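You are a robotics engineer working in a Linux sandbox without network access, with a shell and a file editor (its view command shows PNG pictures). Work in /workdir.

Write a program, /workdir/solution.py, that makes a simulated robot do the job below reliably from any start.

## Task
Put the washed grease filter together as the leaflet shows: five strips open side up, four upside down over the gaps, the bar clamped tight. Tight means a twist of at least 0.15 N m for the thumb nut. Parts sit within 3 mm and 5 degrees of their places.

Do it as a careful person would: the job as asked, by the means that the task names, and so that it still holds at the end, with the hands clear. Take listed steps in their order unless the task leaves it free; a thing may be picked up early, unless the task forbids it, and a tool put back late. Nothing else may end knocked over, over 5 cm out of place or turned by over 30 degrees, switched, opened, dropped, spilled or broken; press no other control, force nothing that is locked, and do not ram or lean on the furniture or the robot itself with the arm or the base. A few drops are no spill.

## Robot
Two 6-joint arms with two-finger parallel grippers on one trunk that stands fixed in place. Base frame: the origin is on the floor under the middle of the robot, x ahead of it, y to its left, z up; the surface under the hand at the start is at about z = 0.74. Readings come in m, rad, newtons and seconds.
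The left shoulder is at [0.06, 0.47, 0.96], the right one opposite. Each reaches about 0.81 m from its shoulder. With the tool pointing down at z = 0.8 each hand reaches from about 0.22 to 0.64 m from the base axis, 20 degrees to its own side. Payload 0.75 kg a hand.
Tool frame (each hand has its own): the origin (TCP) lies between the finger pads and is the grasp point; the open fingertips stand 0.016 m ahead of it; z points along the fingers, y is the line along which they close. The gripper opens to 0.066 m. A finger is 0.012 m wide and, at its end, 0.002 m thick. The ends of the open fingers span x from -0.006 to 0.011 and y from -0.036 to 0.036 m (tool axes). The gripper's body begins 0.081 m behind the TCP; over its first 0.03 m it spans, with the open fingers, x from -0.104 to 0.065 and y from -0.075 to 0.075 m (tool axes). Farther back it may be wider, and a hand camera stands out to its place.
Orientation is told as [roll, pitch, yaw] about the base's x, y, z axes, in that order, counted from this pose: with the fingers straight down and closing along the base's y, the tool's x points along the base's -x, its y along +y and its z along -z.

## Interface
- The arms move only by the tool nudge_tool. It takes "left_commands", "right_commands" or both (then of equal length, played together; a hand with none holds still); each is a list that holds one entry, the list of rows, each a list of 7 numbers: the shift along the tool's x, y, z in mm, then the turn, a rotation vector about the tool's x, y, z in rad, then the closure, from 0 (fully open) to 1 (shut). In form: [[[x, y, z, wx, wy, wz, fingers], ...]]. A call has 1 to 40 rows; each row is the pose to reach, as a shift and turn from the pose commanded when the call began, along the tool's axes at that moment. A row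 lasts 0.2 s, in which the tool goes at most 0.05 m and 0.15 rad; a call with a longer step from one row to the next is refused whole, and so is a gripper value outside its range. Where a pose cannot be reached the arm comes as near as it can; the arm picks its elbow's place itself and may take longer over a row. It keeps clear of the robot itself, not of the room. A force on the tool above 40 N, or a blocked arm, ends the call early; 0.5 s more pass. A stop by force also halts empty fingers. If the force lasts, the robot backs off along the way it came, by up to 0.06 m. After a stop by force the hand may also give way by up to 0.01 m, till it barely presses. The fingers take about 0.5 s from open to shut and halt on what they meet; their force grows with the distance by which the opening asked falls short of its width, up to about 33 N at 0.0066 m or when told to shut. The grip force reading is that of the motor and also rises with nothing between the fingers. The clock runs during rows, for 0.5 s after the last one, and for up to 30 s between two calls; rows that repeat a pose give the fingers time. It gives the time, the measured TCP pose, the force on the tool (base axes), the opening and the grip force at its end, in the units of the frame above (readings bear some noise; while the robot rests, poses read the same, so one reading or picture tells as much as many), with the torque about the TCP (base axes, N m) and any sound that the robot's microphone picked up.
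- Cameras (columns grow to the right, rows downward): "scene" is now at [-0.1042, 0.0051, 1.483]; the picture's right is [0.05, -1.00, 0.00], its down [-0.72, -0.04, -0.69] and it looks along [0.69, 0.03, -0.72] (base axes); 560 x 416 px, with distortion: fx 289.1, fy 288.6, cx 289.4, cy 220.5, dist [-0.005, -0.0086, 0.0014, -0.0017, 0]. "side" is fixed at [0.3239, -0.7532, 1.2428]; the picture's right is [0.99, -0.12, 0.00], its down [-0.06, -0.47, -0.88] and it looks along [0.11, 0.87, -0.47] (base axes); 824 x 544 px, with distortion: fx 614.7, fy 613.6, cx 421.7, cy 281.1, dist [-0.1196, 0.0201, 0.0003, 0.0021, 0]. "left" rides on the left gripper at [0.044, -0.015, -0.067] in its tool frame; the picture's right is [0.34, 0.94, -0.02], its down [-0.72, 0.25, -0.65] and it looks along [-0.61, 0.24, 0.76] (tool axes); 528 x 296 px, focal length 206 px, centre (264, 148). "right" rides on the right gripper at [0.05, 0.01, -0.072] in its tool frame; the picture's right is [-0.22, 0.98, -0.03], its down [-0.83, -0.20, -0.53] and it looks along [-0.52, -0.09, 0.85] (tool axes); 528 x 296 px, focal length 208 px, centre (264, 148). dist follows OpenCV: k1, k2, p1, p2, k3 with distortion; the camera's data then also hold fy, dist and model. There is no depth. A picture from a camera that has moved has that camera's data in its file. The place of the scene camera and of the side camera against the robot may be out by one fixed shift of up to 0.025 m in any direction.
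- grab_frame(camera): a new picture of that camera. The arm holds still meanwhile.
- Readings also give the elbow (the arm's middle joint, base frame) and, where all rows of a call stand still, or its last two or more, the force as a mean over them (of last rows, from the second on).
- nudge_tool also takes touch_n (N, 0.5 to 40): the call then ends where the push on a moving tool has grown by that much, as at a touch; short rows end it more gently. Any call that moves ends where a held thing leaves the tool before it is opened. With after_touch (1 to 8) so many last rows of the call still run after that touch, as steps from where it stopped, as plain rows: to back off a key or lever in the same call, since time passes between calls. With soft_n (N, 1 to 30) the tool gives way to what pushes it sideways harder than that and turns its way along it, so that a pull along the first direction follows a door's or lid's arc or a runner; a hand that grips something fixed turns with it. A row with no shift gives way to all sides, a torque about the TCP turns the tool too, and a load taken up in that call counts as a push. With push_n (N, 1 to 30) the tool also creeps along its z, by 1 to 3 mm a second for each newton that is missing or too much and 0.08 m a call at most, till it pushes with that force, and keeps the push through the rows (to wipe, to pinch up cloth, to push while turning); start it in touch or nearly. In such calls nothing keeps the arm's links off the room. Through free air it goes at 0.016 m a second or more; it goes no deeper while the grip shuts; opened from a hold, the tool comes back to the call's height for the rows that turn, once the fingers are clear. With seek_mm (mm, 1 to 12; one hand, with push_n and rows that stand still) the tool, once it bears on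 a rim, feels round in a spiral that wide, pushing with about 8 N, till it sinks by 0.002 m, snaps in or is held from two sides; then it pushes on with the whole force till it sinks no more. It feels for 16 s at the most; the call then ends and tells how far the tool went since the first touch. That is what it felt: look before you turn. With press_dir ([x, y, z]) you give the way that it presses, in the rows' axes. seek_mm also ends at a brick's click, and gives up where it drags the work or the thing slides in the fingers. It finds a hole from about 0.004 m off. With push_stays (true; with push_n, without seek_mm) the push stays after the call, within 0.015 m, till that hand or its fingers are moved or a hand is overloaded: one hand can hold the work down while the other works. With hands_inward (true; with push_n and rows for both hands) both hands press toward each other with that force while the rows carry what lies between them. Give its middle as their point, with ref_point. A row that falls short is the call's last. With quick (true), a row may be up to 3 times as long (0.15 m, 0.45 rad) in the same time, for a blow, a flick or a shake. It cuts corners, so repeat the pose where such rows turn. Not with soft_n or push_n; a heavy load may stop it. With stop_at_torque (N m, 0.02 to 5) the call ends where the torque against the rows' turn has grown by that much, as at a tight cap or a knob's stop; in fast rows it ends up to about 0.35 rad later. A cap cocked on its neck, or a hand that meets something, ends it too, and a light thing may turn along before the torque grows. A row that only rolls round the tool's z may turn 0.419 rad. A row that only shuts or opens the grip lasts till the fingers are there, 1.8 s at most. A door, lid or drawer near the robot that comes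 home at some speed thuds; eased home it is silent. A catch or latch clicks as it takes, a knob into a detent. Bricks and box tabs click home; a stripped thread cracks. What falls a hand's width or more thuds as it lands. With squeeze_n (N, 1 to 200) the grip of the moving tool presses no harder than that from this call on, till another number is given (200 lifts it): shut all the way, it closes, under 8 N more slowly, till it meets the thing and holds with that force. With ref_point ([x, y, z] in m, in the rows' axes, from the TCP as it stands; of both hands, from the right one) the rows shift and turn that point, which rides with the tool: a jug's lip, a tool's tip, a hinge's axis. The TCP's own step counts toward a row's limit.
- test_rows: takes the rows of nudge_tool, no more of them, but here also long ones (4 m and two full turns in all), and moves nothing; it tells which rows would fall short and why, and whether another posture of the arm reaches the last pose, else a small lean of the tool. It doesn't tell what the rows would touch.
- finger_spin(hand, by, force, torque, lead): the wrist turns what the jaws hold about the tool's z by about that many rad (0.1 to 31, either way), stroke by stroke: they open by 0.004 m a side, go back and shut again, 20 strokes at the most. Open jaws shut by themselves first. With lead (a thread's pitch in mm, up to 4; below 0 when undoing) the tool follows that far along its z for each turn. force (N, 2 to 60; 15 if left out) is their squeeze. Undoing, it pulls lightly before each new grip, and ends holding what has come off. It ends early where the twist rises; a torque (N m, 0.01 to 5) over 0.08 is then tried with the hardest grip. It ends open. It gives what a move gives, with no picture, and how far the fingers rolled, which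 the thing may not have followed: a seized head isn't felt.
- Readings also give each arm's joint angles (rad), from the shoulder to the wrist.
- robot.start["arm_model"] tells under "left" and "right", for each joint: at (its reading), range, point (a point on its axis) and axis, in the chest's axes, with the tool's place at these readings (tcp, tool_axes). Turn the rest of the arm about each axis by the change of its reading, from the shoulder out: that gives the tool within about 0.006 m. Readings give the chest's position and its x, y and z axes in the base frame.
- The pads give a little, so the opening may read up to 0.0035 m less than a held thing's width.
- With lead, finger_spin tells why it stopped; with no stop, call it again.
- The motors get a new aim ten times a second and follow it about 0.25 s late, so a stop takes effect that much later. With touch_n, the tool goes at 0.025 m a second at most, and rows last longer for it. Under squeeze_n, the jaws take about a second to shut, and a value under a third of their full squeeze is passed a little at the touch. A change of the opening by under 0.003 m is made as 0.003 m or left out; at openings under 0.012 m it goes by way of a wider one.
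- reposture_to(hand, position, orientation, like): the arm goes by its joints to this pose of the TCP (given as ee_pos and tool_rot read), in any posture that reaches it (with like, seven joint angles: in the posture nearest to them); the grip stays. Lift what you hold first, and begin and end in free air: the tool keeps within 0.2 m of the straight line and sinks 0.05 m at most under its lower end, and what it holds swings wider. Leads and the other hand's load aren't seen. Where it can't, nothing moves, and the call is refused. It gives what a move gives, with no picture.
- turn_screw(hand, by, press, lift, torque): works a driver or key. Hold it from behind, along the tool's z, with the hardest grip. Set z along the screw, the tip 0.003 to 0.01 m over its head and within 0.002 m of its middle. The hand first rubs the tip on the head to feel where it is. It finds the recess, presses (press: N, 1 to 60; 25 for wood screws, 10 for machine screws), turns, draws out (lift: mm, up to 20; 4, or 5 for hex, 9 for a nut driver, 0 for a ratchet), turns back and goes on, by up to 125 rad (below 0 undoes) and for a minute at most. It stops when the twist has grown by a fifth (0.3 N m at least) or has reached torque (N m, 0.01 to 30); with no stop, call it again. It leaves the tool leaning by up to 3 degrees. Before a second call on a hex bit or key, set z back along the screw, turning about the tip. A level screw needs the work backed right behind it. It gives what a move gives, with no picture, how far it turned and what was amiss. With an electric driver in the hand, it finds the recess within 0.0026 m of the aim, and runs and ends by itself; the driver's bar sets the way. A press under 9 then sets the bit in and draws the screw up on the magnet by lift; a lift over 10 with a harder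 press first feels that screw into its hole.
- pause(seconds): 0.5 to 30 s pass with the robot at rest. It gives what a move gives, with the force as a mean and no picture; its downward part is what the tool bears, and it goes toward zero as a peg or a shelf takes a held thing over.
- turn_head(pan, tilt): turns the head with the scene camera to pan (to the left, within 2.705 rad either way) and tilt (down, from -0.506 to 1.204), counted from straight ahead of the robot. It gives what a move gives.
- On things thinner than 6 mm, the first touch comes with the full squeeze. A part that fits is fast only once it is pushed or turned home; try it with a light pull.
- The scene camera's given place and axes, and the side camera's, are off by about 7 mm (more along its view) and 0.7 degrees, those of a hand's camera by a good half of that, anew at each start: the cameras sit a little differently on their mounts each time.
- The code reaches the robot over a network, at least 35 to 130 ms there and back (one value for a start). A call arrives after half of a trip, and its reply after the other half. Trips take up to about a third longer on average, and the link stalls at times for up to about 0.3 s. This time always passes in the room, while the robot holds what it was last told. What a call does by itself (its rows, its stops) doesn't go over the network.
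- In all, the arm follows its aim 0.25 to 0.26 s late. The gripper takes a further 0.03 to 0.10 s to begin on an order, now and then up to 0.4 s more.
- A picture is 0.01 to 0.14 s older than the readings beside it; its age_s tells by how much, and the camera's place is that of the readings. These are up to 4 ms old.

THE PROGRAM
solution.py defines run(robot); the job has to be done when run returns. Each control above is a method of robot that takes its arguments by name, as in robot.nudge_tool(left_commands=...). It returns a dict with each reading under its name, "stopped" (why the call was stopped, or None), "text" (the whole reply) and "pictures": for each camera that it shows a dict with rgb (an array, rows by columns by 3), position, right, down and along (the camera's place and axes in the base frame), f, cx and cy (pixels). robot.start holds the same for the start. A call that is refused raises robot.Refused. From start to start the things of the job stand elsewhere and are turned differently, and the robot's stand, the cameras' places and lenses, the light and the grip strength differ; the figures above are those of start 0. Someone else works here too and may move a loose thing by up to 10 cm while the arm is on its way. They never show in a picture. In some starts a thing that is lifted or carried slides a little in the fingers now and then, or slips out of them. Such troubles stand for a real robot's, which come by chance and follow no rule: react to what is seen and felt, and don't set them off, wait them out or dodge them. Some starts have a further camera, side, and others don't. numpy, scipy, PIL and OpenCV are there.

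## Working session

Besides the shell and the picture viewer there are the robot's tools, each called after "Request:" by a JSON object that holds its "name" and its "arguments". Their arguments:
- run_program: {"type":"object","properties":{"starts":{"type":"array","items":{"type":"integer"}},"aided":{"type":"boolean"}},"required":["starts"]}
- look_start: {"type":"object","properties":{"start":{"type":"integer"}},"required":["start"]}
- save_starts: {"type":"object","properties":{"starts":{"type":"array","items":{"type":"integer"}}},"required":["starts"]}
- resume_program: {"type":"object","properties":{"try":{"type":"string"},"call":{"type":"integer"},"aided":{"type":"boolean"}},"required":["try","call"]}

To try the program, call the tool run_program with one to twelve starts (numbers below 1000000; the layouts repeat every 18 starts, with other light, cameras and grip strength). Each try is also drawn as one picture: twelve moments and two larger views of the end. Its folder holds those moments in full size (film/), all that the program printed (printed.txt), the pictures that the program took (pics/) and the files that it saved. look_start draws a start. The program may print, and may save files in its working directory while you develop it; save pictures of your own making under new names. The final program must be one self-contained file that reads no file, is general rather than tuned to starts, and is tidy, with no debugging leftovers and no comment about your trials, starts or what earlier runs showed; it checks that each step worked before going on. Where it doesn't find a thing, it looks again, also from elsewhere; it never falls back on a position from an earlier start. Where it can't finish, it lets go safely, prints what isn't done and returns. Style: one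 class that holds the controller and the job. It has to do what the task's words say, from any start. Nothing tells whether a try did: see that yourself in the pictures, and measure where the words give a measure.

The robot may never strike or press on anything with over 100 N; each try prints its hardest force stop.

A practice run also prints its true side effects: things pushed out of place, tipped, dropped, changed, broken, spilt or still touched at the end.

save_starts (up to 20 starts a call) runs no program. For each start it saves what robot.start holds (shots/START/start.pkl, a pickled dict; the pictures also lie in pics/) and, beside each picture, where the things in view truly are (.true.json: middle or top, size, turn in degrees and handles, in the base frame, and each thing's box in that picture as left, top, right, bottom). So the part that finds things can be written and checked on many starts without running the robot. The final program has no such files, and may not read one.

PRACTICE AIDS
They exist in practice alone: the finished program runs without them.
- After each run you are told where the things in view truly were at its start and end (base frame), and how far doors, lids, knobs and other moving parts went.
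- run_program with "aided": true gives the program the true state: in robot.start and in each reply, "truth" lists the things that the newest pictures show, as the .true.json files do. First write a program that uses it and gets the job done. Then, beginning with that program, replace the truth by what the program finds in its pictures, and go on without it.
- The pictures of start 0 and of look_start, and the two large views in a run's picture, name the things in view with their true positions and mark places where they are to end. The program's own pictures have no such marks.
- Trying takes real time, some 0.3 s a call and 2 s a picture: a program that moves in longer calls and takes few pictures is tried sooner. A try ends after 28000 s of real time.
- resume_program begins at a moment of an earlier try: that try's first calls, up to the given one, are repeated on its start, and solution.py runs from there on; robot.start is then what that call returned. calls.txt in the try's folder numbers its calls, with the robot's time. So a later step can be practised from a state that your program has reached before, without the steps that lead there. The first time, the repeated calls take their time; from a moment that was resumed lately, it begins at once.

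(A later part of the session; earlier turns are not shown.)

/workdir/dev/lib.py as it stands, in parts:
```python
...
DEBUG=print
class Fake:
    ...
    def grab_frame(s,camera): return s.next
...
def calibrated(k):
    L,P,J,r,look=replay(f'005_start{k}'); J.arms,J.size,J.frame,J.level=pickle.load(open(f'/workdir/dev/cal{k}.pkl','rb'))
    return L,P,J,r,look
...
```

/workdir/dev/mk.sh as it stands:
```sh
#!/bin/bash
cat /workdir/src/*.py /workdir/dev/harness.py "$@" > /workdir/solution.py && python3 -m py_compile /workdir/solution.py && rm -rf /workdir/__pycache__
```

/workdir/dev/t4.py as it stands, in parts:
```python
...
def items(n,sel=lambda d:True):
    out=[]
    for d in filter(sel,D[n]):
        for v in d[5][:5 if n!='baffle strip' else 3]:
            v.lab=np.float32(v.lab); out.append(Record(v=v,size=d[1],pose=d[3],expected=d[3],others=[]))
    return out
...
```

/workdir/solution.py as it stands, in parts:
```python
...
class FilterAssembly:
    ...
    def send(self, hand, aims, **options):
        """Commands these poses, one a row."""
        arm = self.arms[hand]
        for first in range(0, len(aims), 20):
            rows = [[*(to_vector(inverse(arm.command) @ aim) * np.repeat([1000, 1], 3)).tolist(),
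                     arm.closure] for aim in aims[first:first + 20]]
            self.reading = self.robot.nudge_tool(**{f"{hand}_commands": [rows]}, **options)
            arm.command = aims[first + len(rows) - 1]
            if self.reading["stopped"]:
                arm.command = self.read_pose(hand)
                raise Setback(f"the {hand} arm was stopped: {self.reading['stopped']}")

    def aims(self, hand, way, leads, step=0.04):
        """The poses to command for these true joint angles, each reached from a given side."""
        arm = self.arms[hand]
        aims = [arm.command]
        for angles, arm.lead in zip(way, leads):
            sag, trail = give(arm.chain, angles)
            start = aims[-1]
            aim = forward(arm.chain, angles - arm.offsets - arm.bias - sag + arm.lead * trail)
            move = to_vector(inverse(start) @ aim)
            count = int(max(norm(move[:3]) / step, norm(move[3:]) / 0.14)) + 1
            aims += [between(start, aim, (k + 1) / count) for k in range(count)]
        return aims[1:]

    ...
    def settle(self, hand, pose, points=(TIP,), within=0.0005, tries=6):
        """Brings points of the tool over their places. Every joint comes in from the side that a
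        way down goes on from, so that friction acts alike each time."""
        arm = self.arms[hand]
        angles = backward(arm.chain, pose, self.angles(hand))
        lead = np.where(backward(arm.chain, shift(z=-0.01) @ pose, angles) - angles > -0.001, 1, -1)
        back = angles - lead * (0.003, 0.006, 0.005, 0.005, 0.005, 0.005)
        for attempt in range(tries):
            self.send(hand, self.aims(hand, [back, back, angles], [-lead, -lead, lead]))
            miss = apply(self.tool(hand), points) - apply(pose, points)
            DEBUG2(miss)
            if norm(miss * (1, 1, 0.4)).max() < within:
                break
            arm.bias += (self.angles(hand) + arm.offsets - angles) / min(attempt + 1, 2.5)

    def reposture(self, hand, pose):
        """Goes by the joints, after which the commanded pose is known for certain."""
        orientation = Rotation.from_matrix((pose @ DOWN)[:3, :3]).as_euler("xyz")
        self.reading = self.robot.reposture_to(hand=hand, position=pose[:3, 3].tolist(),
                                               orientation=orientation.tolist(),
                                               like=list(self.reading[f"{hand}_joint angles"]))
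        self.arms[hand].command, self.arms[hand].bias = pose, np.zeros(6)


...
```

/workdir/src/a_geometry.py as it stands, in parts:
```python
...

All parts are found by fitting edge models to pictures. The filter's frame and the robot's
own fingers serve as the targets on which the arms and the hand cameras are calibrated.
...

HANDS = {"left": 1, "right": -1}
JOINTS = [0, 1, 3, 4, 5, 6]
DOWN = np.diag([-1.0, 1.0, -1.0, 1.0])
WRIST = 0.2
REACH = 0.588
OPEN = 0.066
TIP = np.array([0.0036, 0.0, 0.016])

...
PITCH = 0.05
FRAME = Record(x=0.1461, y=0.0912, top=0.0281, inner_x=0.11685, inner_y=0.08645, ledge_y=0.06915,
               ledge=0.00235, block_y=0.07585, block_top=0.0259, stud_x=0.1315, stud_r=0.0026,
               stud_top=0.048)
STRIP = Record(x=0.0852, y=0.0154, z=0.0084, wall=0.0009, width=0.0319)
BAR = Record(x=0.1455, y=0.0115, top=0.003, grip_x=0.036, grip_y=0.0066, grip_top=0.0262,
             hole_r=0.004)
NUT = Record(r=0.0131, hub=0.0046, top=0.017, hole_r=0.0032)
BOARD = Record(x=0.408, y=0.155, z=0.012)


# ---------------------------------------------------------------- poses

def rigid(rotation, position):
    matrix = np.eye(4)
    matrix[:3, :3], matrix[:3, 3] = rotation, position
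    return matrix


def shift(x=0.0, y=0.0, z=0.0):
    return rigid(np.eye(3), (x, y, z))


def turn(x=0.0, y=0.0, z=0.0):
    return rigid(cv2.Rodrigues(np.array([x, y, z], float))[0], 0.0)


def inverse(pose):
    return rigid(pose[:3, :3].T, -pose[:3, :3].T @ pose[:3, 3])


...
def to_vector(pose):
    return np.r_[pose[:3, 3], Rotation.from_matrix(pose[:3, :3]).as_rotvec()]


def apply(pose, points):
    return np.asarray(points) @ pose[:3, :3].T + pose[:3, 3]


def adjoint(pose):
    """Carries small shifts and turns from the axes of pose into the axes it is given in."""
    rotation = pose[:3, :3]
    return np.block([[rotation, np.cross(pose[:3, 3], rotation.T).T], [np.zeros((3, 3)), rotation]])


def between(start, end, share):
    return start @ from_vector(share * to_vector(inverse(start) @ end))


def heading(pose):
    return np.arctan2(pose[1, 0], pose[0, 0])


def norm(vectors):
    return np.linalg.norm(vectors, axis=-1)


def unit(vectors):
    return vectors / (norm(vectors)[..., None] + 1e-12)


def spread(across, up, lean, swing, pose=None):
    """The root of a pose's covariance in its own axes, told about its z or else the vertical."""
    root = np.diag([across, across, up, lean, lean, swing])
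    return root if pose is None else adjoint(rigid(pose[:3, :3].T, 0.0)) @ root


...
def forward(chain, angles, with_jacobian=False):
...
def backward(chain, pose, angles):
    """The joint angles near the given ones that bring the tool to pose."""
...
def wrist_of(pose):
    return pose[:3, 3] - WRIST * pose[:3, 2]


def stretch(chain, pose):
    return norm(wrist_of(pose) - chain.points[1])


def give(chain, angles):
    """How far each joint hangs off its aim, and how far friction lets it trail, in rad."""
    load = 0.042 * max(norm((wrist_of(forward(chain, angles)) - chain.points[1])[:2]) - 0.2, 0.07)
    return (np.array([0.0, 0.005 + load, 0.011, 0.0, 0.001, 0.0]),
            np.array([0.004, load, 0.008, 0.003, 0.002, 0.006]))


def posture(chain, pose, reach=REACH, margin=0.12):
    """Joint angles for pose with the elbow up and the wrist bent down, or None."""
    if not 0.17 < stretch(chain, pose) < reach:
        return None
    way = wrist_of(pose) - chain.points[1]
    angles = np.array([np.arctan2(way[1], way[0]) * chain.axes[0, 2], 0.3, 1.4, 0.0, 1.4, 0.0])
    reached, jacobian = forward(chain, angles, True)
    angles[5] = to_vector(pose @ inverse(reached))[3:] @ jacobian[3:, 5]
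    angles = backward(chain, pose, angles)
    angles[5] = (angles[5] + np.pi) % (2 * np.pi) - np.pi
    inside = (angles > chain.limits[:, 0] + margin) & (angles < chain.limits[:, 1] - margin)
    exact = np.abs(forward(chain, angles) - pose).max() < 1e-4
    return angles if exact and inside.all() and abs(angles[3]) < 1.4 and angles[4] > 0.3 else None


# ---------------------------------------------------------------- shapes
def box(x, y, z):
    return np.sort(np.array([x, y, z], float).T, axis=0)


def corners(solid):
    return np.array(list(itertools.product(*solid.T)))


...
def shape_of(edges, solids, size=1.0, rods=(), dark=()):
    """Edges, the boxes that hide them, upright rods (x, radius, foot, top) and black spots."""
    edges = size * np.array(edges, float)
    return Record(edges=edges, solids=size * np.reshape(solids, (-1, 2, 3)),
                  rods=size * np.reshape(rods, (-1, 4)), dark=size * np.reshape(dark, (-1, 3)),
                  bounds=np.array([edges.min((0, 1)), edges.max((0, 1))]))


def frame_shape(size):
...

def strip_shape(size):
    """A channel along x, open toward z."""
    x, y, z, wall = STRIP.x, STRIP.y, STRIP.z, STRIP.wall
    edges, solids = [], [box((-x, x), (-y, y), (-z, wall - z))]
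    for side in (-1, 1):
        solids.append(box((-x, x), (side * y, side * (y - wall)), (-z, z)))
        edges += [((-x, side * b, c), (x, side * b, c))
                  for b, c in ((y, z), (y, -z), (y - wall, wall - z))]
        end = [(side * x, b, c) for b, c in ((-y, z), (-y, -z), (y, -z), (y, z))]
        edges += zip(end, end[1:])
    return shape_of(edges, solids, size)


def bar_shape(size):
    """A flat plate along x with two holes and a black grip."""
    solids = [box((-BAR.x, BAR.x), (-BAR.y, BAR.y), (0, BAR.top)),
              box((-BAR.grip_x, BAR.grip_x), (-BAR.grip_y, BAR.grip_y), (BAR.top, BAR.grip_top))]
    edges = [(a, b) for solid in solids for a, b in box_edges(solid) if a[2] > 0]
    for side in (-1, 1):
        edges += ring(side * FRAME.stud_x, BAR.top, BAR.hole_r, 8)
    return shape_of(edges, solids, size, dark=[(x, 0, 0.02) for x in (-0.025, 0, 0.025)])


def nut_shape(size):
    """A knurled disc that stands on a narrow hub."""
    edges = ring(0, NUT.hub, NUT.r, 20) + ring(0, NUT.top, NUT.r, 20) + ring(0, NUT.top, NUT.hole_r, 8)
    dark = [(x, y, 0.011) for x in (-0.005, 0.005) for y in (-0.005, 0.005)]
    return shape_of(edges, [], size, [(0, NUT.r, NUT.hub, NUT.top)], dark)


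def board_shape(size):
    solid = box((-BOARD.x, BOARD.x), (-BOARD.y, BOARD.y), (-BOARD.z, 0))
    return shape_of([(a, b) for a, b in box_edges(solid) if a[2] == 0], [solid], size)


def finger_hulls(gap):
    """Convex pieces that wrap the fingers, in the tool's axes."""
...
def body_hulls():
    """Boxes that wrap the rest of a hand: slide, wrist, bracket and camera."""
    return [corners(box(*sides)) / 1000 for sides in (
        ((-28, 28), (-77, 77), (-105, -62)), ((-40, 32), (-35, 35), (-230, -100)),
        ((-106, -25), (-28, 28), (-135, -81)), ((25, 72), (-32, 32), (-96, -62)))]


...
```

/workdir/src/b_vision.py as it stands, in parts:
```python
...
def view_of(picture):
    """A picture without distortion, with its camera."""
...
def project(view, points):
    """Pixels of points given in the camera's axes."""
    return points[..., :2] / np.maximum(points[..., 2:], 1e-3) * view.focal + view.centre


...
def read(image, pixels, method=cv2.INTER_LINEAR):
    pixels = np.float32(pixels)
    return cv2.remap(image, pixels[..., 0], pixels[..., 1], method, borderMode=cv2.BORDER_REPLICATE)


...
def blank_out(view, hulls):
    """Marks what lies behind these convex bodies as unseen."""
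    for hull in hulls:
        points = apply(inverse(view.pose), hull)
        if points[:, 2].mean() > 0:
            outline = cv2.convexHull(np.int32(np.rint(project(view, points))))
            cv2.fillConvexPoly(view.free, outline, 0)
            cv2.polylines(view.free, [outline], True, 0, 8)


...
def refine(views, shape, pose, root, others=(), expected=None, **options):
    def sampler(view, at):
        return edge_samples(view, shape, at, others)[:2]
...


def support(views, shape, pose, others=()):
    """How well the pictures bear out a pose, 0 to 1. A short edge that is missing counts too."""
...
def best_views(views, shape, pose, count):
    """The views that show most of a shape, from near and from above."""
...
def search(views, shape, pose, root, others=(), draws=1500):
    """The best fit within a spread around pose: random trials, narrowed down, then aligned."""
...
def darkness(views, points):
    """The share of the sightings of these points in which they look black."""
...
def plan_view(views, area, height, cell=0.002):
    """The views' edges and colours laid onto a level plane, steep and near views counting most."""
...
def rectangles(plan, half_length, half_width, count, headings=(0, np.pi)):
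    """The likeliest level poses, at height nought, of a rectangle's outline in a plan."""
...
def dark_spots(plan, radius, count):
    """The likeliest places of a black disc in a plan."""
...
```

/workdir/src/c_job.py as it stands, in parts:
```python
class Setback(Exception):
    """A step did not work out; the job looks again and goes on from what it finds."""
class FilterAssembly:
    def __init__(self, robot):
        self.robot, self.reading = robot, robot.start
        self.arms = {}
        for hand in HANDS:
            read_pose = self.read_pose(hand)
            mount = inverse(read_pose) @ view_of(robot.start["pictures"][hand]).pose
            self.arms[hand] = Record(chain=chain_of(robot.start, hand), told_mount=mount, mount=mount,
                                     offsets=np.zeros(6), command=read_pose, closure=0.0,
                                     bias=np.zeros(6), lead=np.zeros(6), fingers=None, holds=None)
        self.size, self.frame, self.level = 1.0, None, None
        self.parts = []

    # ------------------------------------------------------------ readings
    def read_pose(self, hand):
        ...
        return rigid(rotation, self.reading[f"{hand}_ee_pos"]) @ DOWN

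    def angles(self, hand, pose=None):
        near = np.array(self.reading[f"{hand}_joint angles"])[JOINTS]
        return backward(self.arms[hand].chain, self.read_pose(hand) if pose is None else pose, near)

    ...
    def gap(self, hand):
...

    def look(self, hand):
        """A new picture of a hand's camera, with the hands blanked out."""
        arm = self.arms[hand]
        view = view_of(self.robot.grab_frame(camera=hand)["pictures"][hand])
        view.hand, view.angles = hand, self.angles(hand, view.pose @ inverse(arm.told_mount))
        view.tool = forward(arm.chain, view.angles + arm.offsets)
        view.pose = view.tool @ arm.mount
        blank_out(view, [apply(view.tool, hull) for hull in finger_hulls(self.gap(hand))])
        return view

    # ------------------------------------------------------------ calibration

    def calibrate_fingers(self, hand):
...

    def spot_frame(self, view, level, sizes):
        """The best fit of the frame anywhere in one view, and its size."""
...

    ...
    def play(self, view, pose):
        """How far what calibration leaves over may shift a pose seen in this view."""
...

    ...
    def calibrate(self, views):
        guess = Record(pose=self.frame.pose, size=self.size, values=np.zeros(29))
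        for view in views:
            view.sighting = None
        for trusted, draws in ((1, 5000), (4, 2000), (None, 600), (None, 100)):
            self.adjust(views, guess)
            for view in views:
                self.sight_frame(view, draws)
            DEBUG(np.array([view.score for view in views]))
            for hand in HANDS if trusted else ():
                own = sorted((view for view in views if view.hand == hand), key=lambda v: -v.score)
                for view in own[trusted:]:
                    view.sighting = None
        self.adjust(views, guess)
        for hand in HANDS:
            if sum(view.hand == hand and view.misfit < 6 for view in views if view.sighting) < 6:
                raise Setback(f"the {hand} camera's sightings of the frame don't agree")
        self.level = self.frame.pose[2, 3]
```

```bash
cd /workdir && export OMP_NUM_THREADS=1 && python3 - <<'EOF'
s=open('src/a_geometry.py').read()
a=s.index("def strip_shape"); b=s.index("def bar_shape")
s=s[:a]+'''def strip_shape(size, roll=0.0):
    """A channel along x, open side up unless rolled over."""
    x, y, z, wall = STRIP.x, STRIP.y, STRIP.z, STRIP.wall
    edges, solids = [], [box((-x, x), (-y, y), (-z, wall - z))]
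    for side in (-1, 1):
        solids.append(box((-x, x), (side * y, side * (y - wall)), (-z, z)))
        edges += [((-x, side * b, c), (x, side * b, c))
                  for b, c in ((y, z), (y, -z), (y - wall, wall - z))]
        end = [(side * x, b, c) for b, c in ((-y, z), (-y, -z), (y, -z), (y, z))]
        edges += zip(end, end[1:])
    edges, solids = apply(turn(x=roll), edges), np.sort(apply(turn(x=roll), solids), axis=1)
    foot = (0, 0, edges[..., 2].min())
    return shape_of(edges - foot, solids - foot, size)


'''+s[b:]
s=s.replace("REACH = 0.588\n","REACH = 0.58\nFULL_REACH = 0.598\n")
s=s.replace('''def give(''','''def in_range(chain, angles, margin):
    return ((angles > chain.limits[:, 0] + margin) & (angles < chain.limits[:, 1] - margin)).all()


def give(''')
s=s.replace('''    inside = (angles > chain.limits[:, 0] + margin) & (angles < chain.limits[:, 1] - margin)
    exact = np.abs(forward(chain, angles) - pose).max() < 1e-4
    return angles if exact and inside.all() and abs(angles[3]) < 1.4 and angles[4] > 0.3 else None
''','''    exact = np.abs(forward(chain, angles) - pose).max() < 1e-4
    usual = abs(angles[3]) < 1.4 and angles[4] > 0.3
    return angles if exact and usual and in_range(chain, angles, margin) else None
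''')
s=s.rstrip()+'''


def lattice(solid, spacing):
    return np.array(list(itertools.product(
        *(np.linspace(a, b, int((b - a) / spacing) + 2) for a, b in solid.T))))


def hand_points(gap):
    """Points on a hand's surface, the fingertips' first."""
    points = [(TIP[0] + x, side * (gap / 2 + y), TIP[2] - back)
              for back in (0, 0.003, 0.006, 0.009, 0.012, 0.016, 0.02, 0.026, 0.034, 0.045, 0.06)
              for x in (-0.0048 - 0.36 * back, 0, 0.0048 + 0.21 * back)
              for y in (0, 0.0022 + 0.43 * back) for side in (-1, 1)]
    return np.concatenate([points, *(lattice(hull[[0, -1]], 0.04) for hull in body_hulls())])


def distances(points, pose, solids):
    """How far points are from the nearest of some boxes; below nought inside."""
    local = apply(inverse(pose), points)[..., None, :]
    return np.maximum(solids[:, 0] - local, local - solids[:, 1]).max(-1).min(-1)


def grasps_at(places, headings, width, extra=0.0):
    """Tool poses in a part's axes with the fingertips at one of the places, upright or leaning."""
    return [Record(pose=shift(*place) @ turn(z=angle) @ turn(y=lean) @ DOWN @ shift(*-TIP),
                   width=width, opening=max(width + 0.0075, 0.0125), lean=lean,
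                   cost=extra + 6 * lean ** 2 + 0.5 * max(lean, 0) + cost)
            for *place, cost in places for angle in headings
            for lean in (0, -0.14, 0.14, -0.28, 0.28, -0.4, 0.4, -0.5, 0.5)]


def kinds_of(size):
    """For each kind of part its shape, its grasps and the turns that leave it as it is."""
    half, full = (0, np.pi), np.arange(16) * np.pi / 8

    def along_strip(y):
        return [(size * x, size * y, size * 2 * STRIP.z - depth, 900 * x * x + cost)
                for x in np.arange(-3, 4) * 0.015 for depth, cost in ((0.011, 0), (0.007, 1.2))]

    across = grasps_at(along_strip(0), half, size * STRIP.width)
    by_wall = grasps_at(along_strip(-STRIP.y) + along_strip(STRIP.y), half, 0.0012, PINCH)
    by_grip = grasps_at([(size * x, 0, size * BAR.grip_top - depth, 3000 * x * x + cost)
                         for x in np.arange(-2, 3) * 0.01 for depth, cost in ((0.016, 0), (0.01, 1.2))],
                        half, size * 2 * BAR.grip_y)
    by_rim = grasps_at([(0, 0, size * NUT.top - depth, cost) for depth, cost in ((0.01, 0), (0.006, 1.2))],
                       full, size * 2 * NUT.r)
    by_end = grasps_at([(size * side * FRAME.stud_x, size * y, size * FRAME.top - 0.0058, 200 * y * y)
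                        for side in (-1, 1) for y in (-0.07, -0.05, -0.03, 0.03, 0.05, 0.07)],
                       (-np.pi / 2, np.pi / 2), size * (FRAME.x - FRAME.inner_x))
    return {name: Record(name=name, shape=shape, grasps=grasps, turns=[turn(z=a) for a in turns],
                         costs=np.array([grasp.cost for grasp in grasps]),
                         wrists=np.array([wrist_of(grasp.pose) for grasp in grasps]))
            for name, shape, grasps, turns in (
                ("lower strip", strip_shape(size), across + by_wall, half),
                ("upper strip", strip_shape(size, np.pi), across, half),
                ("bar", bar_shape(size), by_grip, half),
                ("nut", nut_shape(size), by_rim, full),
                ("frame", frame_shape(size), by_end, (0,)))}


def seats_of(size):
    """The parts' places in the frame in the leaflet's order, and how deep each goes in."""
    rows = (("lower strip", np.arange(-2, 3) * PITCH, FRAME.ledge, FRAME.top),
            ("upper strip", np.arange(-1.5, 2) * PITCH, FRAME.upper, FRAME.top),
            ("bar", [0], FRAME.top, FRAME.stud_top),
            ("nut", [-FRAME.stud_x, FRAME.stud_x], FRAME.top + BAR.top, FRAME.stud_top))
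    return [Record(name=name, pose=shift(size * x, 0, size * z), depth=size * (mouth - z), part=None,
                   done=False) for name, places, z, mouth in rows for x in places]


'''
s=s.replace("stud_top=0.048)","stud_top=0.048, upper=0.0108)\nPINCH = 1.0")
open('src/a_geometry.py','w').write(s)

s=open('src/c_job.py').read()
s=s.replace("""        self.size, self.frame, self.level = 1.0, None, None
        self.parts = []
""","""        self.size = self.level = self.frame = self.board = self.kinds = None
        self.parts, self.seats = [], []
""")
s=s.replace("fingers=None, holds=None)","fingers=None,\n                                     part=None, grasp=None, hold=None)")
s=s.replace("""        blank_out(view, [apply(view.tool, hull) for hull in finger_hulls(self.gap(hand))])
        return view
""","""        blank_out(view, [apply(view.tool, hull) for hull in finger_hulls(self.gap(hand))])
        blank_out(view, [apply(self.tool(OTHER[hand]), hull)
                         for hull in finger_hulls(self.gap(OTHER[hand])) + body_hulls()])
        return view
""")
s=s.replace("DEBUG(np.array([view.score for view in views]))\n","if draws == 5000: DEBUG(np.array([view.score for view in views]))  #D\n")
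s=s.replace("        self.level = self.frame.pose[2, 3]\n","        DEBUG('misfit', np.array([v.misfit if v.sighting else -1 for v in views]).round(1), 'size', self.size)  #D\n")
open('src/c_job.py','w').write(s)
s=open('src/a_geometry.py').read()
s=s.replace('HANDS = {"left": 1, "right": -1}\n','HANDS = {"left": 1, "right": -1}\nOTHER = {"left": "right", "right": "left"}\n')
open('src/a_geometry.py','w').write(s)
s=open('src/b_vision.py').read()
s=s.replace("""        if points[:, 2].mean() > 0:
            outline = cv2.convexHull(np.int32(np.rint(project(view, points))))
""","""        if points[:, 2].mean() > 0:
            outline = cv2.convexHull(np.int32(np.rint(project(view, points))))
""")
open('src/b_vision.py','w').write(s)
EOF
cat > src/d_motion.py <<'EOF'

    # ------------------------------------------------------------ moving

    def send(self, hand, aims, **options):
        """Commands these poses, one a row."""
        arm = self.arms[hand]
        for first in range(0, len(aims), 20):
            rows = [[*(to_vector(inverse(arm.command) @ aim) * np.repeat([1000, 1], 3)).tolist(),
                     arm.closure] for aim in aims[first:first + 20]]
            self.reading = self.robot.nudge_tool(**{f"{hand}_commands": [rows]}, **options)
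            arm.command = aims[first + len(rows) - 1]
            if "short" in self.reading["text"]: DEBUG('SHORT', [l for l in self.reading["text"].split('\n') if 'short' in l])  #D
            if self.reading["stopped"]:
                arm.command = self.read_pose(hand)
                raise Setback(f"the {hand} arm was stopped: {self.reading['stopped']}")

    def reposture(self, hand, pose):
        """Goes by the joints, after which the commanded pose is known for certain."""
        orientation = Rotation.from_matrix((pose @ DOWN)[:3, :3]).as_euler("xyz")
        self.reading = self.robot.reposture_to(hand=hand, position=pose[:3, 3].tolist(),
                                               orientation=orientation.tolist(),
                                               like=list(self.reading[f"{hand}_joint angles"]))
        self.arms[hand].command, self.arms[hand].bias = pose, np.zeros(6)

    def set_gap(self, hand, gap):
        arm = self.arms[hand]
        arm.closure = float(1 - gap / OPEN)
        self.send(hand, [arm.command] * 2)

    def aims(self, hand, way, leads, step=0.035):
        """The poses to command for these true joint angles, each reached from a given side."""
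        arm = self.arms[hand]
        aims = [arm.command]
        for angles, arm.lead in zip(way, leads):
            sag, trail = give(arm.chain, angles)
            start = aims[-1]
            aim = forward(arm.chain, angles - arm.offsets - arm.bias - sag + arm.lead * trail)
            move = to_vector(inverse(start) @ aim)
            count = int(max(norm(move[:3]) / step, norm(move[3:]) / 0.14)) + 1
            aims += [between(start, aim, (k + 1) / count) for k in range(count)]
        return aims[1:]

    def follow(self, hand, poses, step=0.035, **options):
        """Leads the tool through true poses, making up for the joints' sag and friction."""
        arm = self.arms[hand]
        way, leads = [self.angles(hand) + arm.offsets], [arm.lead]
        for pose in poses:
            beyond = max(stretch(arm.chain, pose) - FULL_REACH, 0)
            inward = beyond * unit(arm.chain.points[1] - wrist_of(pose))
            angles = backward(arm.chain, shift(*inward) @ pose, way[-1]) - arm.offsets
            angles = np.clip(angles, *(arm.chain.limits + (0.03, -0.03)).T) + arm.offsets
            leads.append(np.clip(leads[-1] + (angles - way[-1]) / 0.003, -1, 1))
            way.append(angles)
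        self.send(hand, self.aims(hand, way[1:], leads[1:], step), **options)

    def settle(self, hand, pose, points=(TIP,), within=0.0012, tries=5):
        """Brings points of the tool over their places. Every joint comes in from the side that a
        way down goes on from, so that friction acts alike each time."""
        arm = self.arms[hand]
        angles = backward(arm.chain, pose, self.angles(hand))
        lead = np.where(backward(arm.chain, shift(z=-0.01) @ pose, angles) - angles > -0.001, 1, -1)
        back = angles - lead * (0.003, 0.006, 0.005, 0.005, 0.005, 0.005)
        for attempt in range(tries):
            self.send(hand, self.aims(hand, [back, back, angles], [-lead, -lead, lead]))
            miss = apply(self.tool(hand), points) - apply(pose, points)
            if norm(miss * (1, 1, 0.4)).max() < within * (1 + attempt / tries):
                break
            arm.bias += (self.angles(hand) + arm.offsets - angles) / min(attempt + 1.4, 3)
        DEBUG('   settle', attempt + 1, (miss * 1000).ravel().round(1))  #D

    def posture(self, hand, pose, reach=REACH):
        arm = self.arms[hand]
        angles = posture(arm.chain, pose, reach)
        return angles if angles is not None and in_range(arm.chain, angles - arm.offsets, 0.1) else None

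    def load_points(self, hand):
        """Points on a hand and on what it holds, in the tool's axes."""
        arm, points = self.arms[hand], hand_points(self.gap(hand))
        if arm.part is None:
            return points
        return np.r_[points, apply(arm.hold, corners(arm.part.shape.bounds))]

    def travel(self, hand, goal):
        """Goes up, across and down to a pose, and keeps what the hand holds level on the way."""
        arm, start, points = self.arms[hand], self.tool(hand), self.load_points(hand)
        angles = posture(arm.chain, goal, FULL_REACH + 0.004, 0.03)
        if angles is None:
            raise Setback(f"the {hand} arm can't reach where it should go")
        change = angles - self.angles(hand)
        whole = goal @ inverse(start)
        swing = np.arctan2(whole[1, 0] - whole[0, 1], whole[0, 0] + whole[1, 1])
        swing += 2 * np.pi * np.rint((change[5] - change[0] - swing) / (2 * np.pi))
        lean = to_vector(turn(z=-swing) @ whole)[3:]
        floor = max(apply(part.pose, corners(part.shape.bounds))[:, 2].max()
                    for part in self.things(arm.part)) + (0.012 if self.seats else 0.05)
        count = int(max(norm((goal - start)[:3, 3]) / 0.028, np.hypot(swing, norm(lean)) / 0.12)) + 2
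        way = []
        for share in np.linspace(0, 1, count):
            pose = turn(z=share * swing) @ turn(*share * lean) @ start
            pose[:3, 3] = start[:3, 3] + share * (goal - start)[:3, 3]
            pose[2, 3] += max(floor - apply(pose, points)[:, 2].min(), 0)
            pose[2, 3] += max(-self.leaflet_clearance(apply(pose, points)), 0)
            way.append(pose)
        self.follow(hand, line(start, way[0]) + way[1:] + line(way[-1], goal))

    def vantage(self, hand, target, offset, yaw):
        """A tool pose from which the camera sees target, from about that offset."""
        arm = self.arms[hand]
        upright = turn(z=yaw) @ DOWN
        sight = (upright @ arm.mount)[:3, :3] @ unit(np.array([0, -0.35, 0.94]))
        eye = np.array(target) + offset
        for _ in range(14):
            axis = np.cross(sight, unit(target - eye))
            pose = turn(*unit(axis) * np.arcsin(norm(axis))) @ upright
            pose[:3, 3] = eye - (pose @ arm.mount)[:3, 3]
            way = (wrist_of(pose) - arm.chain.points[1]) * (1, 1, 0)
            if norm(way) > 0.15 and way[0] > 0.09 and self.posture(hand, pose) is not None:
                return pose
            eye += 0.02 * unit(np.array([0.35, 0.3 * HANDS[hand], eye[2]]) - eye)
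        return None

    def tour(self, hand, stations):
        """Takes a picture from each (target, offset, yaw) that the arm can get to."""
        poses = [pose for pose in (self.vantage(hand, *station) for station in stations)
                 if pose is not None]
        views = []
        while poses:
            here = inverse(self.tool(hand))
            poses.sort(key=lambda pose: -norm(to_vector(here @ pose) * (4, 4, 4, 1, 1, 1)))
            self.travel(hand, poses.pop())
            views.append(self.look(hand))
        return views

    def park(self, hand):
        pose = shift(0.26, 0.55 * HANDS[hand], 1.05) @ DOWN
        if norm((self.tool(hand) - pose)[:3, 3]) > 0.05:
            self.travel(hand, pose)

    def watch(self, hand, target, clear_of):
        """Puts a hand where its camera sees target, well to its own side of some places."""
        side = HANDS[hand]
        away = max(0.29, *(0.27 + side * (place[1] - target[1]) for place in clear_of))
        pose = self.vantage(hand, target, (-0.06, side * away, 0.24), -side * 1.3)
        if pose is None:
            self.park(hand)
        elif norm((self.tool(hand) - pose)[:3, 3]) > 0.02:
            self.travel(hand, pose)
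EOF
python3 - <<'EOF'
s=open('/workdir/src/a_geometry.py').read()
s=s.replace('''def heading(pose):''','''def line(start, end, step=0.008):
    count = int(np.ceil(norm((end - start)[:3, 3]) / step))
    return [between(start, end, (k + 1) / count) for k in range(count)]


def heading(pose):''')
open('/workdir/src/a_geometry.py','w').write(s)
EOF
cat > src/e_find.py <<'EOF'

    # ------------------------------------------------------------ finding things

    def things(self, *but):
        return [thing for thing in (self.frame, *self.parts) if all(thing is not b for b in but)]

    def loose(self, name=None):
        return [part for part in self.things(self.frame, *(seat.part for seat in self.seats))
                if name in (None, part.kind.name)]

    def seat_pose(self, seat):
        return self.frame.pose @ seat.pose

    def leaflet_clearance(self, points):
        """The height of points over the leaflet, which leans back from behind the board."""
        if self.board is None:
            return 1.0
        local = apply(inverse(self.board.pose), points)
        behind = local[:, 1] * np.sign(self.board.pose[0, 1]) - self.board.shape.bounds[1, 1]
        return np.min(local[:, 2] + 0.012 - 1.2 * behind, initial=1.0,
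                      where=(behind > 0) & (np.abs(local[:, 0]) < 0.27))

    def find_frame(self):
        """Finds the frame roughly, with the head's camera or else with a hand's."""
        sizes, level = ((self.size,), self.level) if self.seats else ((0.86, 0.92, 0.98, 1.04), 0.75)
        for pan, tilt, hand in ((0.1, 0.9, None), (-0.1, 1.0, None), (0, 0.9, "left"), (0, 0.9, "right")):
            self.reading = self.robot.turn_head(pan=pan, tilt=tilt)
            if hand:
                self.reposture(hand, self.vantage(hand, np.array([0.47, 0.05, level]), (-0.12, 0, 0.42), 0))
                view = self.look(hand)
                self.reposture(hand, shift(0.26, 0.55 * HANDS[hand], 1.05) @ DOWN)
            else:
                view = view_of(self.robot.grab_frame(camera="scene")["pictures"]["scene"])
            fit, size = self.spot_frame(view, level, sizes)
            if fit.score > 0.64:
                return shift(*fit.pose[:3, 3]) @ turn(z=heading(fit.pose) % np.pi), size
        raise Setback("the filter's frame is nowhere to be seen")

    def get_ready(self):
        """Calibrates both arms on the frame and learns the size of the parts."""
        for hand, side in HANDS.items():
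            self.reposture(hand, shift(0.36, 0.25 * side, 1.03) @ DOWN)
            self.calibrate_fingers(hand)
            self.reposture(hand, shift(0.26, 0.55 * side, 1.05) @ DOWN)
        pose, self.size = self.find_frame()
        self.frame, views = Record(pose=pose, shape=frame_shape(self.size)), []
        for hand, side in HANDS.items():
            views += self.tour(hand, [(pose[:3, 3] + (0, side * aside, 0.02), (x, side * y, z), side * yaw)
                                      for aside, x, y, z, yaw in CALIBRATION_VIEWS])
            self.park(hand)
        self.calibrate(views)
        self.level = self.frame.pose[2, 3]
        self.kinds, self.seats = kinds_of(self.size), seats_of(self.size)
        self.frame.kind = self.kinds["frame"]

    def track_frame(self, views, doubt=0.002):
        """Follows the frame to where the views show it, and squares each view with it."""
        frame, others = self.frame, self.things(self.frame)
        fit = search(views, frame.shape, frame.pose, spread(doubt, 0.0005, 0.002, 5 * doubt), others)
        proof = support(views, frame.shape, fit.pose, others)
        DEBUG('   frame %.2f %.2f' % (fit.score, proof), fit.count, (to_vector(inverse(frame.pose) @ fit.pose) * 1000).round(1))  #D
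        if proof < 0.5:
            raise Setback("the frame isn't where it was")
        self.move_frame_to(shift(*fit.pose[:2, 3], self.level) @ turn(z=heading(fit.pose)))

    def square(self, view):
        """Corrects a view's camera pose by the frame in it, and gives the correction."""
        frame = self.frame
        fit = refine([view], frame.shape, frame.pose, self.play(view, frame.pose), self.things(frame))
        correction = frame.pose @ inverse(fit.pose)
        view.pose = correction @ view.pose
        return correction

    def move_frame_to(self, pose):
        for seat in self.seats:
            if seat.part:
                seat.part.pose = pose @ inverse(self.frame.pose) @ seat.part.pose
        self.frame.pose = pose

    def find_board(self, views):
        plan, angle = plan_view(views, WORK_AREA, self.level, 0.003), heading(self.frame.pose)
        fits = []
        for size in np.arange(0.92, 1.09, 0.02):
            shape = board_shape(size)
            for pose in rectangles(plan, size * BOARD.x, size * BOARD.y, 1, (angle - 0.4, angle + 0.4)):
                fit = refine(views, shape, shift(z=self.level) @ pose, spread(0.004, 0.0003, 0.001, 0.01))
                fits.append(Record(pose=fit.pose, shape=shape, proof=support(views, shape, fit.pose)))
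        self.board = max(fits, key=lambda fit: fit.proof)

    def candidates(self, views, names, height):
        """Fits of these kinds of part wherever the views suggest one at about that height."""
        found, proposals = [], {}
        for name in names:
            kind = self.kinds[name]
            x, y, top = kind.shape.bounds[1].round(4)
            if (x, y) not in proposals:
                plan = plan_view(views, WORK_AREA, height + (0.003 if name == "bar" else 0.85 * top))
                proposals[x, y] = (dark_spots(plan, x, 25) if name == "nut"
                                   else rectangles(plan, x, y, 15 if name == "bar" else 70))
            root = (spread(0.004, 0.005, 0.2, 0.001) if name == "nut"
                    else np.diag([0.012, 0.005, 0.005, 0.08, 0.005 / x, 0.03]))
            for pose in proposals[x, y]:
                pose = shift(z=height) @ pose
                near = best_views(views, kind.shape, pose, 4)
                others = [thing for thing in self.things() if norm((thing.pose - pose)[:3, 3]) < 0.25]
                pose = search(near, kind.shape, pose, root, others, 500).pose
                proof = support(near, kind.shape, pose, others)
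                if len(kind.shape.dark):
                    proof *= min(0.4 + darkness(near, apply(pose, kind.shape.dark)), 1)
                found.append(Record(kind=kind, shape=kind.shape, pose=pose, proof=proof))
        return found

    def overlaps(self, part):
        """Whether a part would take up room that something else already has."""
        core = apply(part.pose, lattice(part.shape.solids[0] if part.kind.name == "bar" else
                                        part.shape.bounds + [[0.003], [-0.003]], 0.006))
        return any((distances(core, thing.pose, self.bulk(thing)) < 0).mean() > 0.1
                   for thing in self.things(part))

    def bulk(self, thing):
        return thing.shape.solids if thing.kind.name in ("frame", "bar") else thing.shape.bounds[None]

    def missing(self, name):
        return (sum(seat.name == name for seat in self.seats)
                - sum(part.kind.name == name for part in self.parts))

    def take_stock(self):
        """Looks the whole work place over and lists the loose parts anew."""
        views = []
        for hand, side in HANDS.items():
            self.park(OTHER[hand])
            views += self.tour(hand, [(np.array([x, side * y, self.level]), (ahead, 0, 0.3), side * yaw)
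                                      for x, y, ahead, yaw in SURVEY_VIEWS])
        self.parts = [seat.part for seat in self.seats if seat.part]
        self.track_frame(best_views(views, self.frame.shape, self.frame.pose, 4))
        if self.board is None:
            self.find_board(views)
        names = [name for name in self.kinds if self.missing(name) > 0]
        for part in sorted(self.candidates(views, names, self.level), key=lambda part: -part.proof):
            if part.proof > 0.55 and self.missing(part.kind.name) > 0 and not self.overlaps(part):
                self.parts.append(part)
        DEBUG('stock', *['%s %.2f %s' % (p.kind.name[0], p.proof, ERR(self, p)) for p in self.loose()], sep='\n   ')  #D
EOF
python3 - <<'EOF'
s=open('/workdir/src/a_geometry.py').read()
s=s.replace('''BOARD = Record(x=0.408, y=0.155, z=0.012)
''','''BOARD = Record(x=0.408, y=0.155, z=0.012)

# Camera stations for the left hand; the right one's are their mirror images.
# On the frame: the aim's shift along it, the eye's offset from the aim, the hand's yaw.
CALIBRATION_VIEWS = ((0.03, -0.12, 0.05, 0.32, 0.0), (0.06, -0.02, 0.1, 0.24, 0.5),
                     (0.02, -0.18, 0.02, 0.2, -0.2), (0.05, -0.08, 0.2, 0.24, -1.2),
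                     (0.05, -0.02, 0.06, 0.24, -1.7), (0.04, -0.08, 0.04, 0.27, 1.5),
                     (0.04, -0.02, 0.06, 0.28, 2.6), (0.02, -0.08, 0.0, 0.25, 3.2),
                     (0.04, -0.1, 0.14, 0.26, 0.3))
# Over the table: the aim's x and y, how far ahead of it the eye is, the hand's yaw.
SURVEY_VIEWS = ((0.27, 0.08, -0.03, 0.0), (0.42, 0.08, -0.06, 0.0), (0.57, 0.08, -0.14, 0.0),
                (0.25, 0.3, 0.02, -1.4), (0.42, 0.22, 0.0, -1.4), (0.55, 0.32, -0.04, -1.4),
                (0.42, 0.42, 0.0, -1.4), (0.26, 0.5, 0.0, 0.0), (0.42, 0.5, -0.06, 0.0),
                (0.58, 0.48, -0.08, 0.0))
WORK_AREA = ((0.1, 0.8), (-0.65, 0.75))
''')
open('/workdir/src/a_geometry.py','w').write(s)
EOF
cat > src/f_plan.py <<'EOF'

    # ------------------------------------------------------------ planning

    def reaches(self, hand, kind, poses):
        """For each of the poses, which of a part's grasps are within the arm's length."""
        poses = np.asarray(poses)
        wrists = kind.wrists @ poses[..., :3, :3].swapaxes(-1, -2) + poses[..., None, :3, 3]
        return norm(wrists - self.arms[hand].chain.points[1]) < REACH

    def efforts(self, part, hand, goals, seat=None):
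        """The cost of each grasp that reaches the part and a goal, by goal, turn and grasp."""
        kind = part.kind
        fine = self.reaches(hand, kind, part.pose) & self.reaches(
            hand, kind, np.asarray(goals)[..., None, :, :] @ np.array(kind.turns))
        if seat and seat.name == "nut":
            fine &= np.array([grasp.lean == 0 for grasp in kind.grasps])
        if seat and seat.name == "lower strip" and abs(seat.pose[0, 3]) > 1.5 * PITCH * self.size:
            inward = np.array([grasp.pose[1, 3] for grasp in kind.grasps]) * np.sign(seat.pose[0, 3])
            fine &= np.array([inward, -inward]) > 0.01
        return np.where(fine, kind.costs, np.inf)

    def crowding(self, part, pose, grasp):
        """A cost for how near other things are to a hand at this grasp; infinite if it can't be."""
        points = apply(pose @ grasp.pose, hand_points(grasp.opening))
        room = np.min([distances(points, thing.pose, self.bulk(thing)) for thing in self.things(part)]
                      + [distances(points, self.board.pose, self.board.shape.solids) + 0.002,
                         points[:, 2] - self.level + BOARD.z], axis=0)
        if room[:12].min() < -0.001 or room.min() < -0.006 or self.leaflet_clearance(points) < 0:
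            return np.inf
        return 800 * max(0.002 - room[:12].min(), 0) + 400 * max(0.001 - room.min(), 0)

    def plan_move(self, part, goal, seat=None, limit=np.inf):
        """The easiest way for one hand to bring a part to goal, if any costs less than limit."""
        costs, best, crowding = np.array([self.efforts(part, hand, goal, seat) for hand in HANDS]), None, {}
        for index in np.argsort(costs, axis=None, kind="stable"):
            side, turning, k = np.unravel_index(index, costs.shape)
            cost, hand, grasp = costs.flat[index], list(HANDS)[side], part.kind.grasps[k]
            if cost >= limit:
                break
            if k not in crowding:
                crowding[k] = self.crowding(part, part.pose, grasp)
            cost += crowding[k]
            if cost >= limit:
                continue
            end = goal @ part.kind.turns[turning]
            ends = [self.posture(hand, pose @ grasp.pose) for pose in (part.pose, end)]
            if ends[0] is not None and ends[1] is not None:
                cost += 0.08 * abs(ends[0][5] - ends[1][5]) + 0.02 * abs(ends[1][5])
                if cost < limit:
                    best, limit = Record(part=part, hand=hand, grasp=grasp, goal=end, seat=seat,
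                                         cost=cost), cost
        return best

    def plan_fitting(self, seats):
        """The easiest move of a loose part into one of these seats."""
        moves = []
        for part in self.loose(seats[0].name):
            for seat in seats:
                move = self.plan_move(part, self.seat_pose(seat), seat)
                if move:
                    moves.append(move)
        return min(moves, key=lambda move: move.cost, default=None)
EOF
cat > src/g_handle.py <<'EOF'

    # ------------------------------------------------------------ handling

    def close_on(self, hand, part, grasp):
        """Looks at a part once more from just above, goes down round it and grips it."""
        arm = self.arms[hand]
        self.travel(hand, shift(z=0.04) @ part.pose @ grasp.pose)
        views, others = [self.look(hand)], self.things(part)
        fit = search(views, part.shape, part.pose, spread(0.002, 0.001, 0.02, 0.012), others)
        proof = support(views, part.shape, fit.pose, others)
        DEBUG('   before %s' % ERR(self, part), 'proof %.2f' % proof, fit.count, ERR(self, Record(kind=part.kind, pose=fit.pose)))  #D
        if proof < 0.55:
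            raise Setback(f"a {part.kind.name} isn't where it was")
        part.pose = fit.pose
        goal = part.pose @ grasp.pose
        above = part.pose @ shift(z=part.shape.bounds[1, 2] + 0.008 - apply(grasp.pose, TIP)[2]) @ grasp.pose
        arm.closure = 1 - grasp.opening / OPEN
        self.follow(hand, line(self.tool(hand), above))
        self.settle(hand, above)
        self.follow(hand, line(above, goal, 0.005))
        lag = (self.tool(hand) - goal)[2, 3]
        DEBUG('   down', ((self.tool(hand) - goal)[:3, 3] * 1000).round(1))  #D
        if lag > 0.004:
            raise Setback(f"the fingers didn't get down round a {part.kind.name}")
        self.set_gap(hand, 0)
        DEBUG('   gap %.1f of %.1f' % (self.gap(hand) * 1000, grasp.width * 1000), self.reading[hand + '_grasp_force'])  #D
        if not -0.005 < self.gap(hand) - grasp.width < 0.003:
            raise Setback(f"the fingers didn't close on a {part.kind.name}")
        arm.part, arm.grasp, arm.hold = part, grasp, inverse(self.tool(hand)) @ part.pose
        arm.hold[1, 3] = inverse(grasp.pose)[1, 3]

    def let_go(self, hand):
        arm = self.arms[hand]
        arm.part.pose = self.tool(hand) @ arm.hold
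        self.set_gap(hand, arm.grasp.opening - 0.001)
        arm.part = None
        self.follow(hand, line(self.tool(hand), shift(z=0.045) @ self.tool(hand), 0.005))
        self.set_gap(hand, OPEN)

    def check_hold(self, hand):
        """Sees how the part lies in the hand, and gives the error of the tool's pose."""
        arm, part = self.arms[hand], self.arms[hand].part
        part.pose = self.tool(hand) @ arm.hold
        views = [self.look(hand), self.look(OTHER[hand])]
        self.track_frame(views)
        correction, _ = [self.square(view) for view in views]
        tool = correction @ views[0].tool
        root = adjoint(inverse(arm.hold) @ shift(*TIP)) @ np.diag([0.002, 0.0007, 0.002, 0.03, 0.05, 0.01])
        fit = search(views, part.shape, tool @ arm.hold, root, [self.frame])
        proof = support(views, part.shape, fit.pose, [self.frame])
        DEBUG('   hold %.2f' % proof, fit.count, (to_vector(shift(*-TIP) @ inverse(tool) @ fit.pose @ inverse(arm.hold) @ shift(*TIP)) * 1000).round(1), 'corr', ((tool - views[0].tool)[:3, 3] * 1000).round(1), ERR(self, Record(kind=part.kind, pose=fit.pose)))  #D
        if proof < 0.5:
            raise Setback(f"the {part.kind.name} isn't seen in the hand")
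        part.pose, arm.hold = fit.pose, inverse(tool) @ fit.pose
        return correction

    def insert(self, hand, seat, goal):
        """Lowers the held part into its seat, and works it in if it catches."""
        arm = self.arms[hand]
        within = inverse(self.frame.pose) @ goal
        raised = shift(z=seat.depth + 0.005)
        self.travel(hand, shift(z=0.006) @ raised @ goal @ inverse(arm.hold))
        correction = self.check_hold(hand)
        goal = inverse(correction) @ self.frame.pose @ within
        tool = goal @ inverse(arm.hold)
        ends = apply(arm.hold, 0.8 * arm.part.shape.bounds * (1, 0, 0))
        self.settle(hand, raised @ tool, ends, 0.0007, 8)
        self.follow(hand, line(raised @ tool, shift(z=-0.002) @ tool, 0.004))
        miss = (self.tool(hand) @ arm.hold - goal)[:3, 3]
        DEBUG('   in', (miss * 1000).round(1), self.reading[hand + '_contact_force'])  #D

    def inspect(self, hand, seat, part):
        views, others = [self.look(hand), self.look(OTHER[hand])], self.things(part)
        self.track_frame(views)
        for view in views:
            self.square(view)
        part.pose = search(views, part.shape, self.seat_pose(seat), spread(0.002, 0.002, 0.03, 0.015), others).pose
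        proof = support(views, part.shape, part.pose, others)
        DEBUG('   seated %.2f' % proof, (to_vector(inverse(self.seat_pose(seat)) @ part.pose) * 1000).round(1), ERR(self, part))  #D
        seat.part = part

    def fit(self, move):
        hand, part, seat = move.hand, move.part, move.seat
        DEBUG('MOVE', part.kind.name, hand, 'cost %.1f lean %.2f' % (move.cost, move.grasp.lean), (apply(move.grasp.pose, TIP) * 1000).round(), 'seat %.0f' % (seat.pose[0, 3] * 1000), 'call', len(self.robot.log))  #D
        self.watch(OTHER[hand], move.goal[:3, 3] + (0, 0, 0.02), [part.pose[:3, 3], self.tool(hand)[:3, 3]])
        self.close_on(hand, part, move.grasp)
        self.insert(hand, seat, move.goal)
        self.let_go(hand)
        self.inspect(hand, seat, part)
EOF
sed -i 's/pose=shift(size \* x, 0, size \* z), depth=size \* (mouth - z), part=None,/pose=shift(size * x, 0, size * z) @ turn(z=np.pi \/ 2 * ("strip" in name)),\n                   depth=size * (mouth - z), part=None,/' src/a_geometry.py
cat >> dev/harness.py <<'EOF'
_NAMES = {'lower strip': 'baffle strip', 'upper strip': 'baffle strip', 'bar': 'clamp bar', 'nut': 'thumb nut', 'frame': 'filter frame'}
def ERR(J, p):
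    """estimate minus truth, both relative to the frame, mm in base axes"""
    tr = J.robot.truth
    if not tr: return ''
    f = [t for t in tr if t['name'] == 'filter frame']
    if f: J.robot.tf = f[0]
    f = J.robot.tf if hasattr(J.robot, 'tf') else J.robot.start['truth'][0]
    c = apply(p.pose, (0, 0, p.kind.shape.bounds[1, 2] / 2))
    T = [t for t in tr + J.robot.start['truth'] if t['name'] == _NAMES.get(p.kind.name, 'baffle strip' if 'strip' in p.kind.name else 'thumb nut')]
    t = min(T, key=lambda t: norm(c - t['centre']))
    e = c - J.frame.pose[:3, 3] - (t['centre'] - np.r_[f['centre'][:2], f['foot_top_z'][0]])
    return 'err %s tilt %.0f/%d' % ((e * 1000).round(1), np.degrees(np.arccos(min(1, p.pose[2, 2]))), t['tilt'])
EOF
cat > dev/e2.py <<'EOF'
def main(r):
    J=r.job=FilterAssembly(r); J.get_ready(); J.take_stock()
    for name in ('lower strip','upper strip','bar'):
        while True:
            seats=[s for s in J.seats if s.name==name and not s.part]
            m=seats and J.plan_fitting(seats)
            if not m: break
            J.fit(m)
EOF
dev/mk.sh dev/e2.py; cat > dev/t7.py <<'EOF'
from lib import *
L,P,J,r,look=calibrated(0)
for fp in ([.458,.046,.75],[.53,.2,.75],[.53,-.045,.75]):
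  for h,side in HANDS.items():
    o=[]
    for st in [(np.array(fp)+(0,side*a,.02),(x,side*y,z),side*w) for a,x,y,z,w in CALIBRATION_VIEWS]+[(np.array([x,side*y,.75]),(a,0,.3),side*w) for x,y,a,w in SURVEY_VIEWS]*(fp[0]<.5)+[(np.array(fp),(-.06,side*.29,.24),-side*1.3)]:
        T=J.vantage(h,*st); o.append('None' if T is None else '%.2f/%.0f/%.1f'%(T[2,3],np.degrees(np.arccos(-T[2,2])),J.posture(h,T)[5]))
    print(h,*o)
K=kinds_of(1); g=K['bar'].grasps[2]; print(g.lean,apply(g.pose,[0.05,0,-0.07]),len(hand_points(.03)))
EOF
python3 dev/t7.py
```

```text
left 1.03/15/0.6 0.94/39/0.5 0.93/23/0.9 0.97/23/-1.0 0.94/6/-0.9 0.97/36/2.0 0.98/28/-2.7 0.94/37/-1.7 0.97/38/0.1 0.98/16/0.9 0.98/11/0.7 0.99/12/0.6 0.98/23/-0.7 0.98/21/-0.7 0.98/18/-1.0 0.98/21/-1.1 0.98/21/-0.2 0.98/11/-0.2 0.98/9/-0.1 0.96/33/-1.5
right 1.03/13/0.9 0.93/29/0.8 0.94/31/1.1 0.97/30/-0.8 0.95/13/-0.8 0.95/25/2.3 0.96/22/-2.8 0.93/29/-1.8 0.96/32/0.6 0.97/6/1.0 0.98/1/0.8 0.99/15/0.7 0.97/13/-0.6 0.97/12/-0.7 0.97/12/-0.9 0.97/12/-1.0 0.97/12/-0.1 0.98/1/-0.1 0.98/3/-0.1 0.97/39/-1.3
left 1.03/15/0.2 0.94/39/0.3 0.93/23/0.5 0.97/23/-1.4 0.94/6/-1.2 0.97/36/1.3 0.97/42/-2.8 0.94/37/-1.8 0.97/38/-0.2 0.96/33/-1.7
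right 1.03/33/0.6 0.94/43/0.7 0.94/37/0.9 0.98/33/-0.5 0.98/33/-0.8 0.95/36/2.3 0.97/36/-2.7 0.94/42/-1.7 0.97/35/0.8 0.97/39/-0.8
left 1.03/21/0.6 0.94/39/0.7 0.93/23/0.8 0.97/23/-0.9 0.96/11/-0.9 0.97/36/2.1 0.98/28/-2.7 0.95/38/-1.8 0.97/38/0.3 0.96/33/-1.2
right 1.03/13/0.7 0.93/29/0.7 0.94/31/1.0 0.97/30/-1.0 0.94/10/-1.0 0.95/25/2.0 0.96/43/2.9 0.93/29/-1.9 0.96/32/0.3 0.97/39/-1.4
0.14 [-0.05  0.    0.1 ] 276
```

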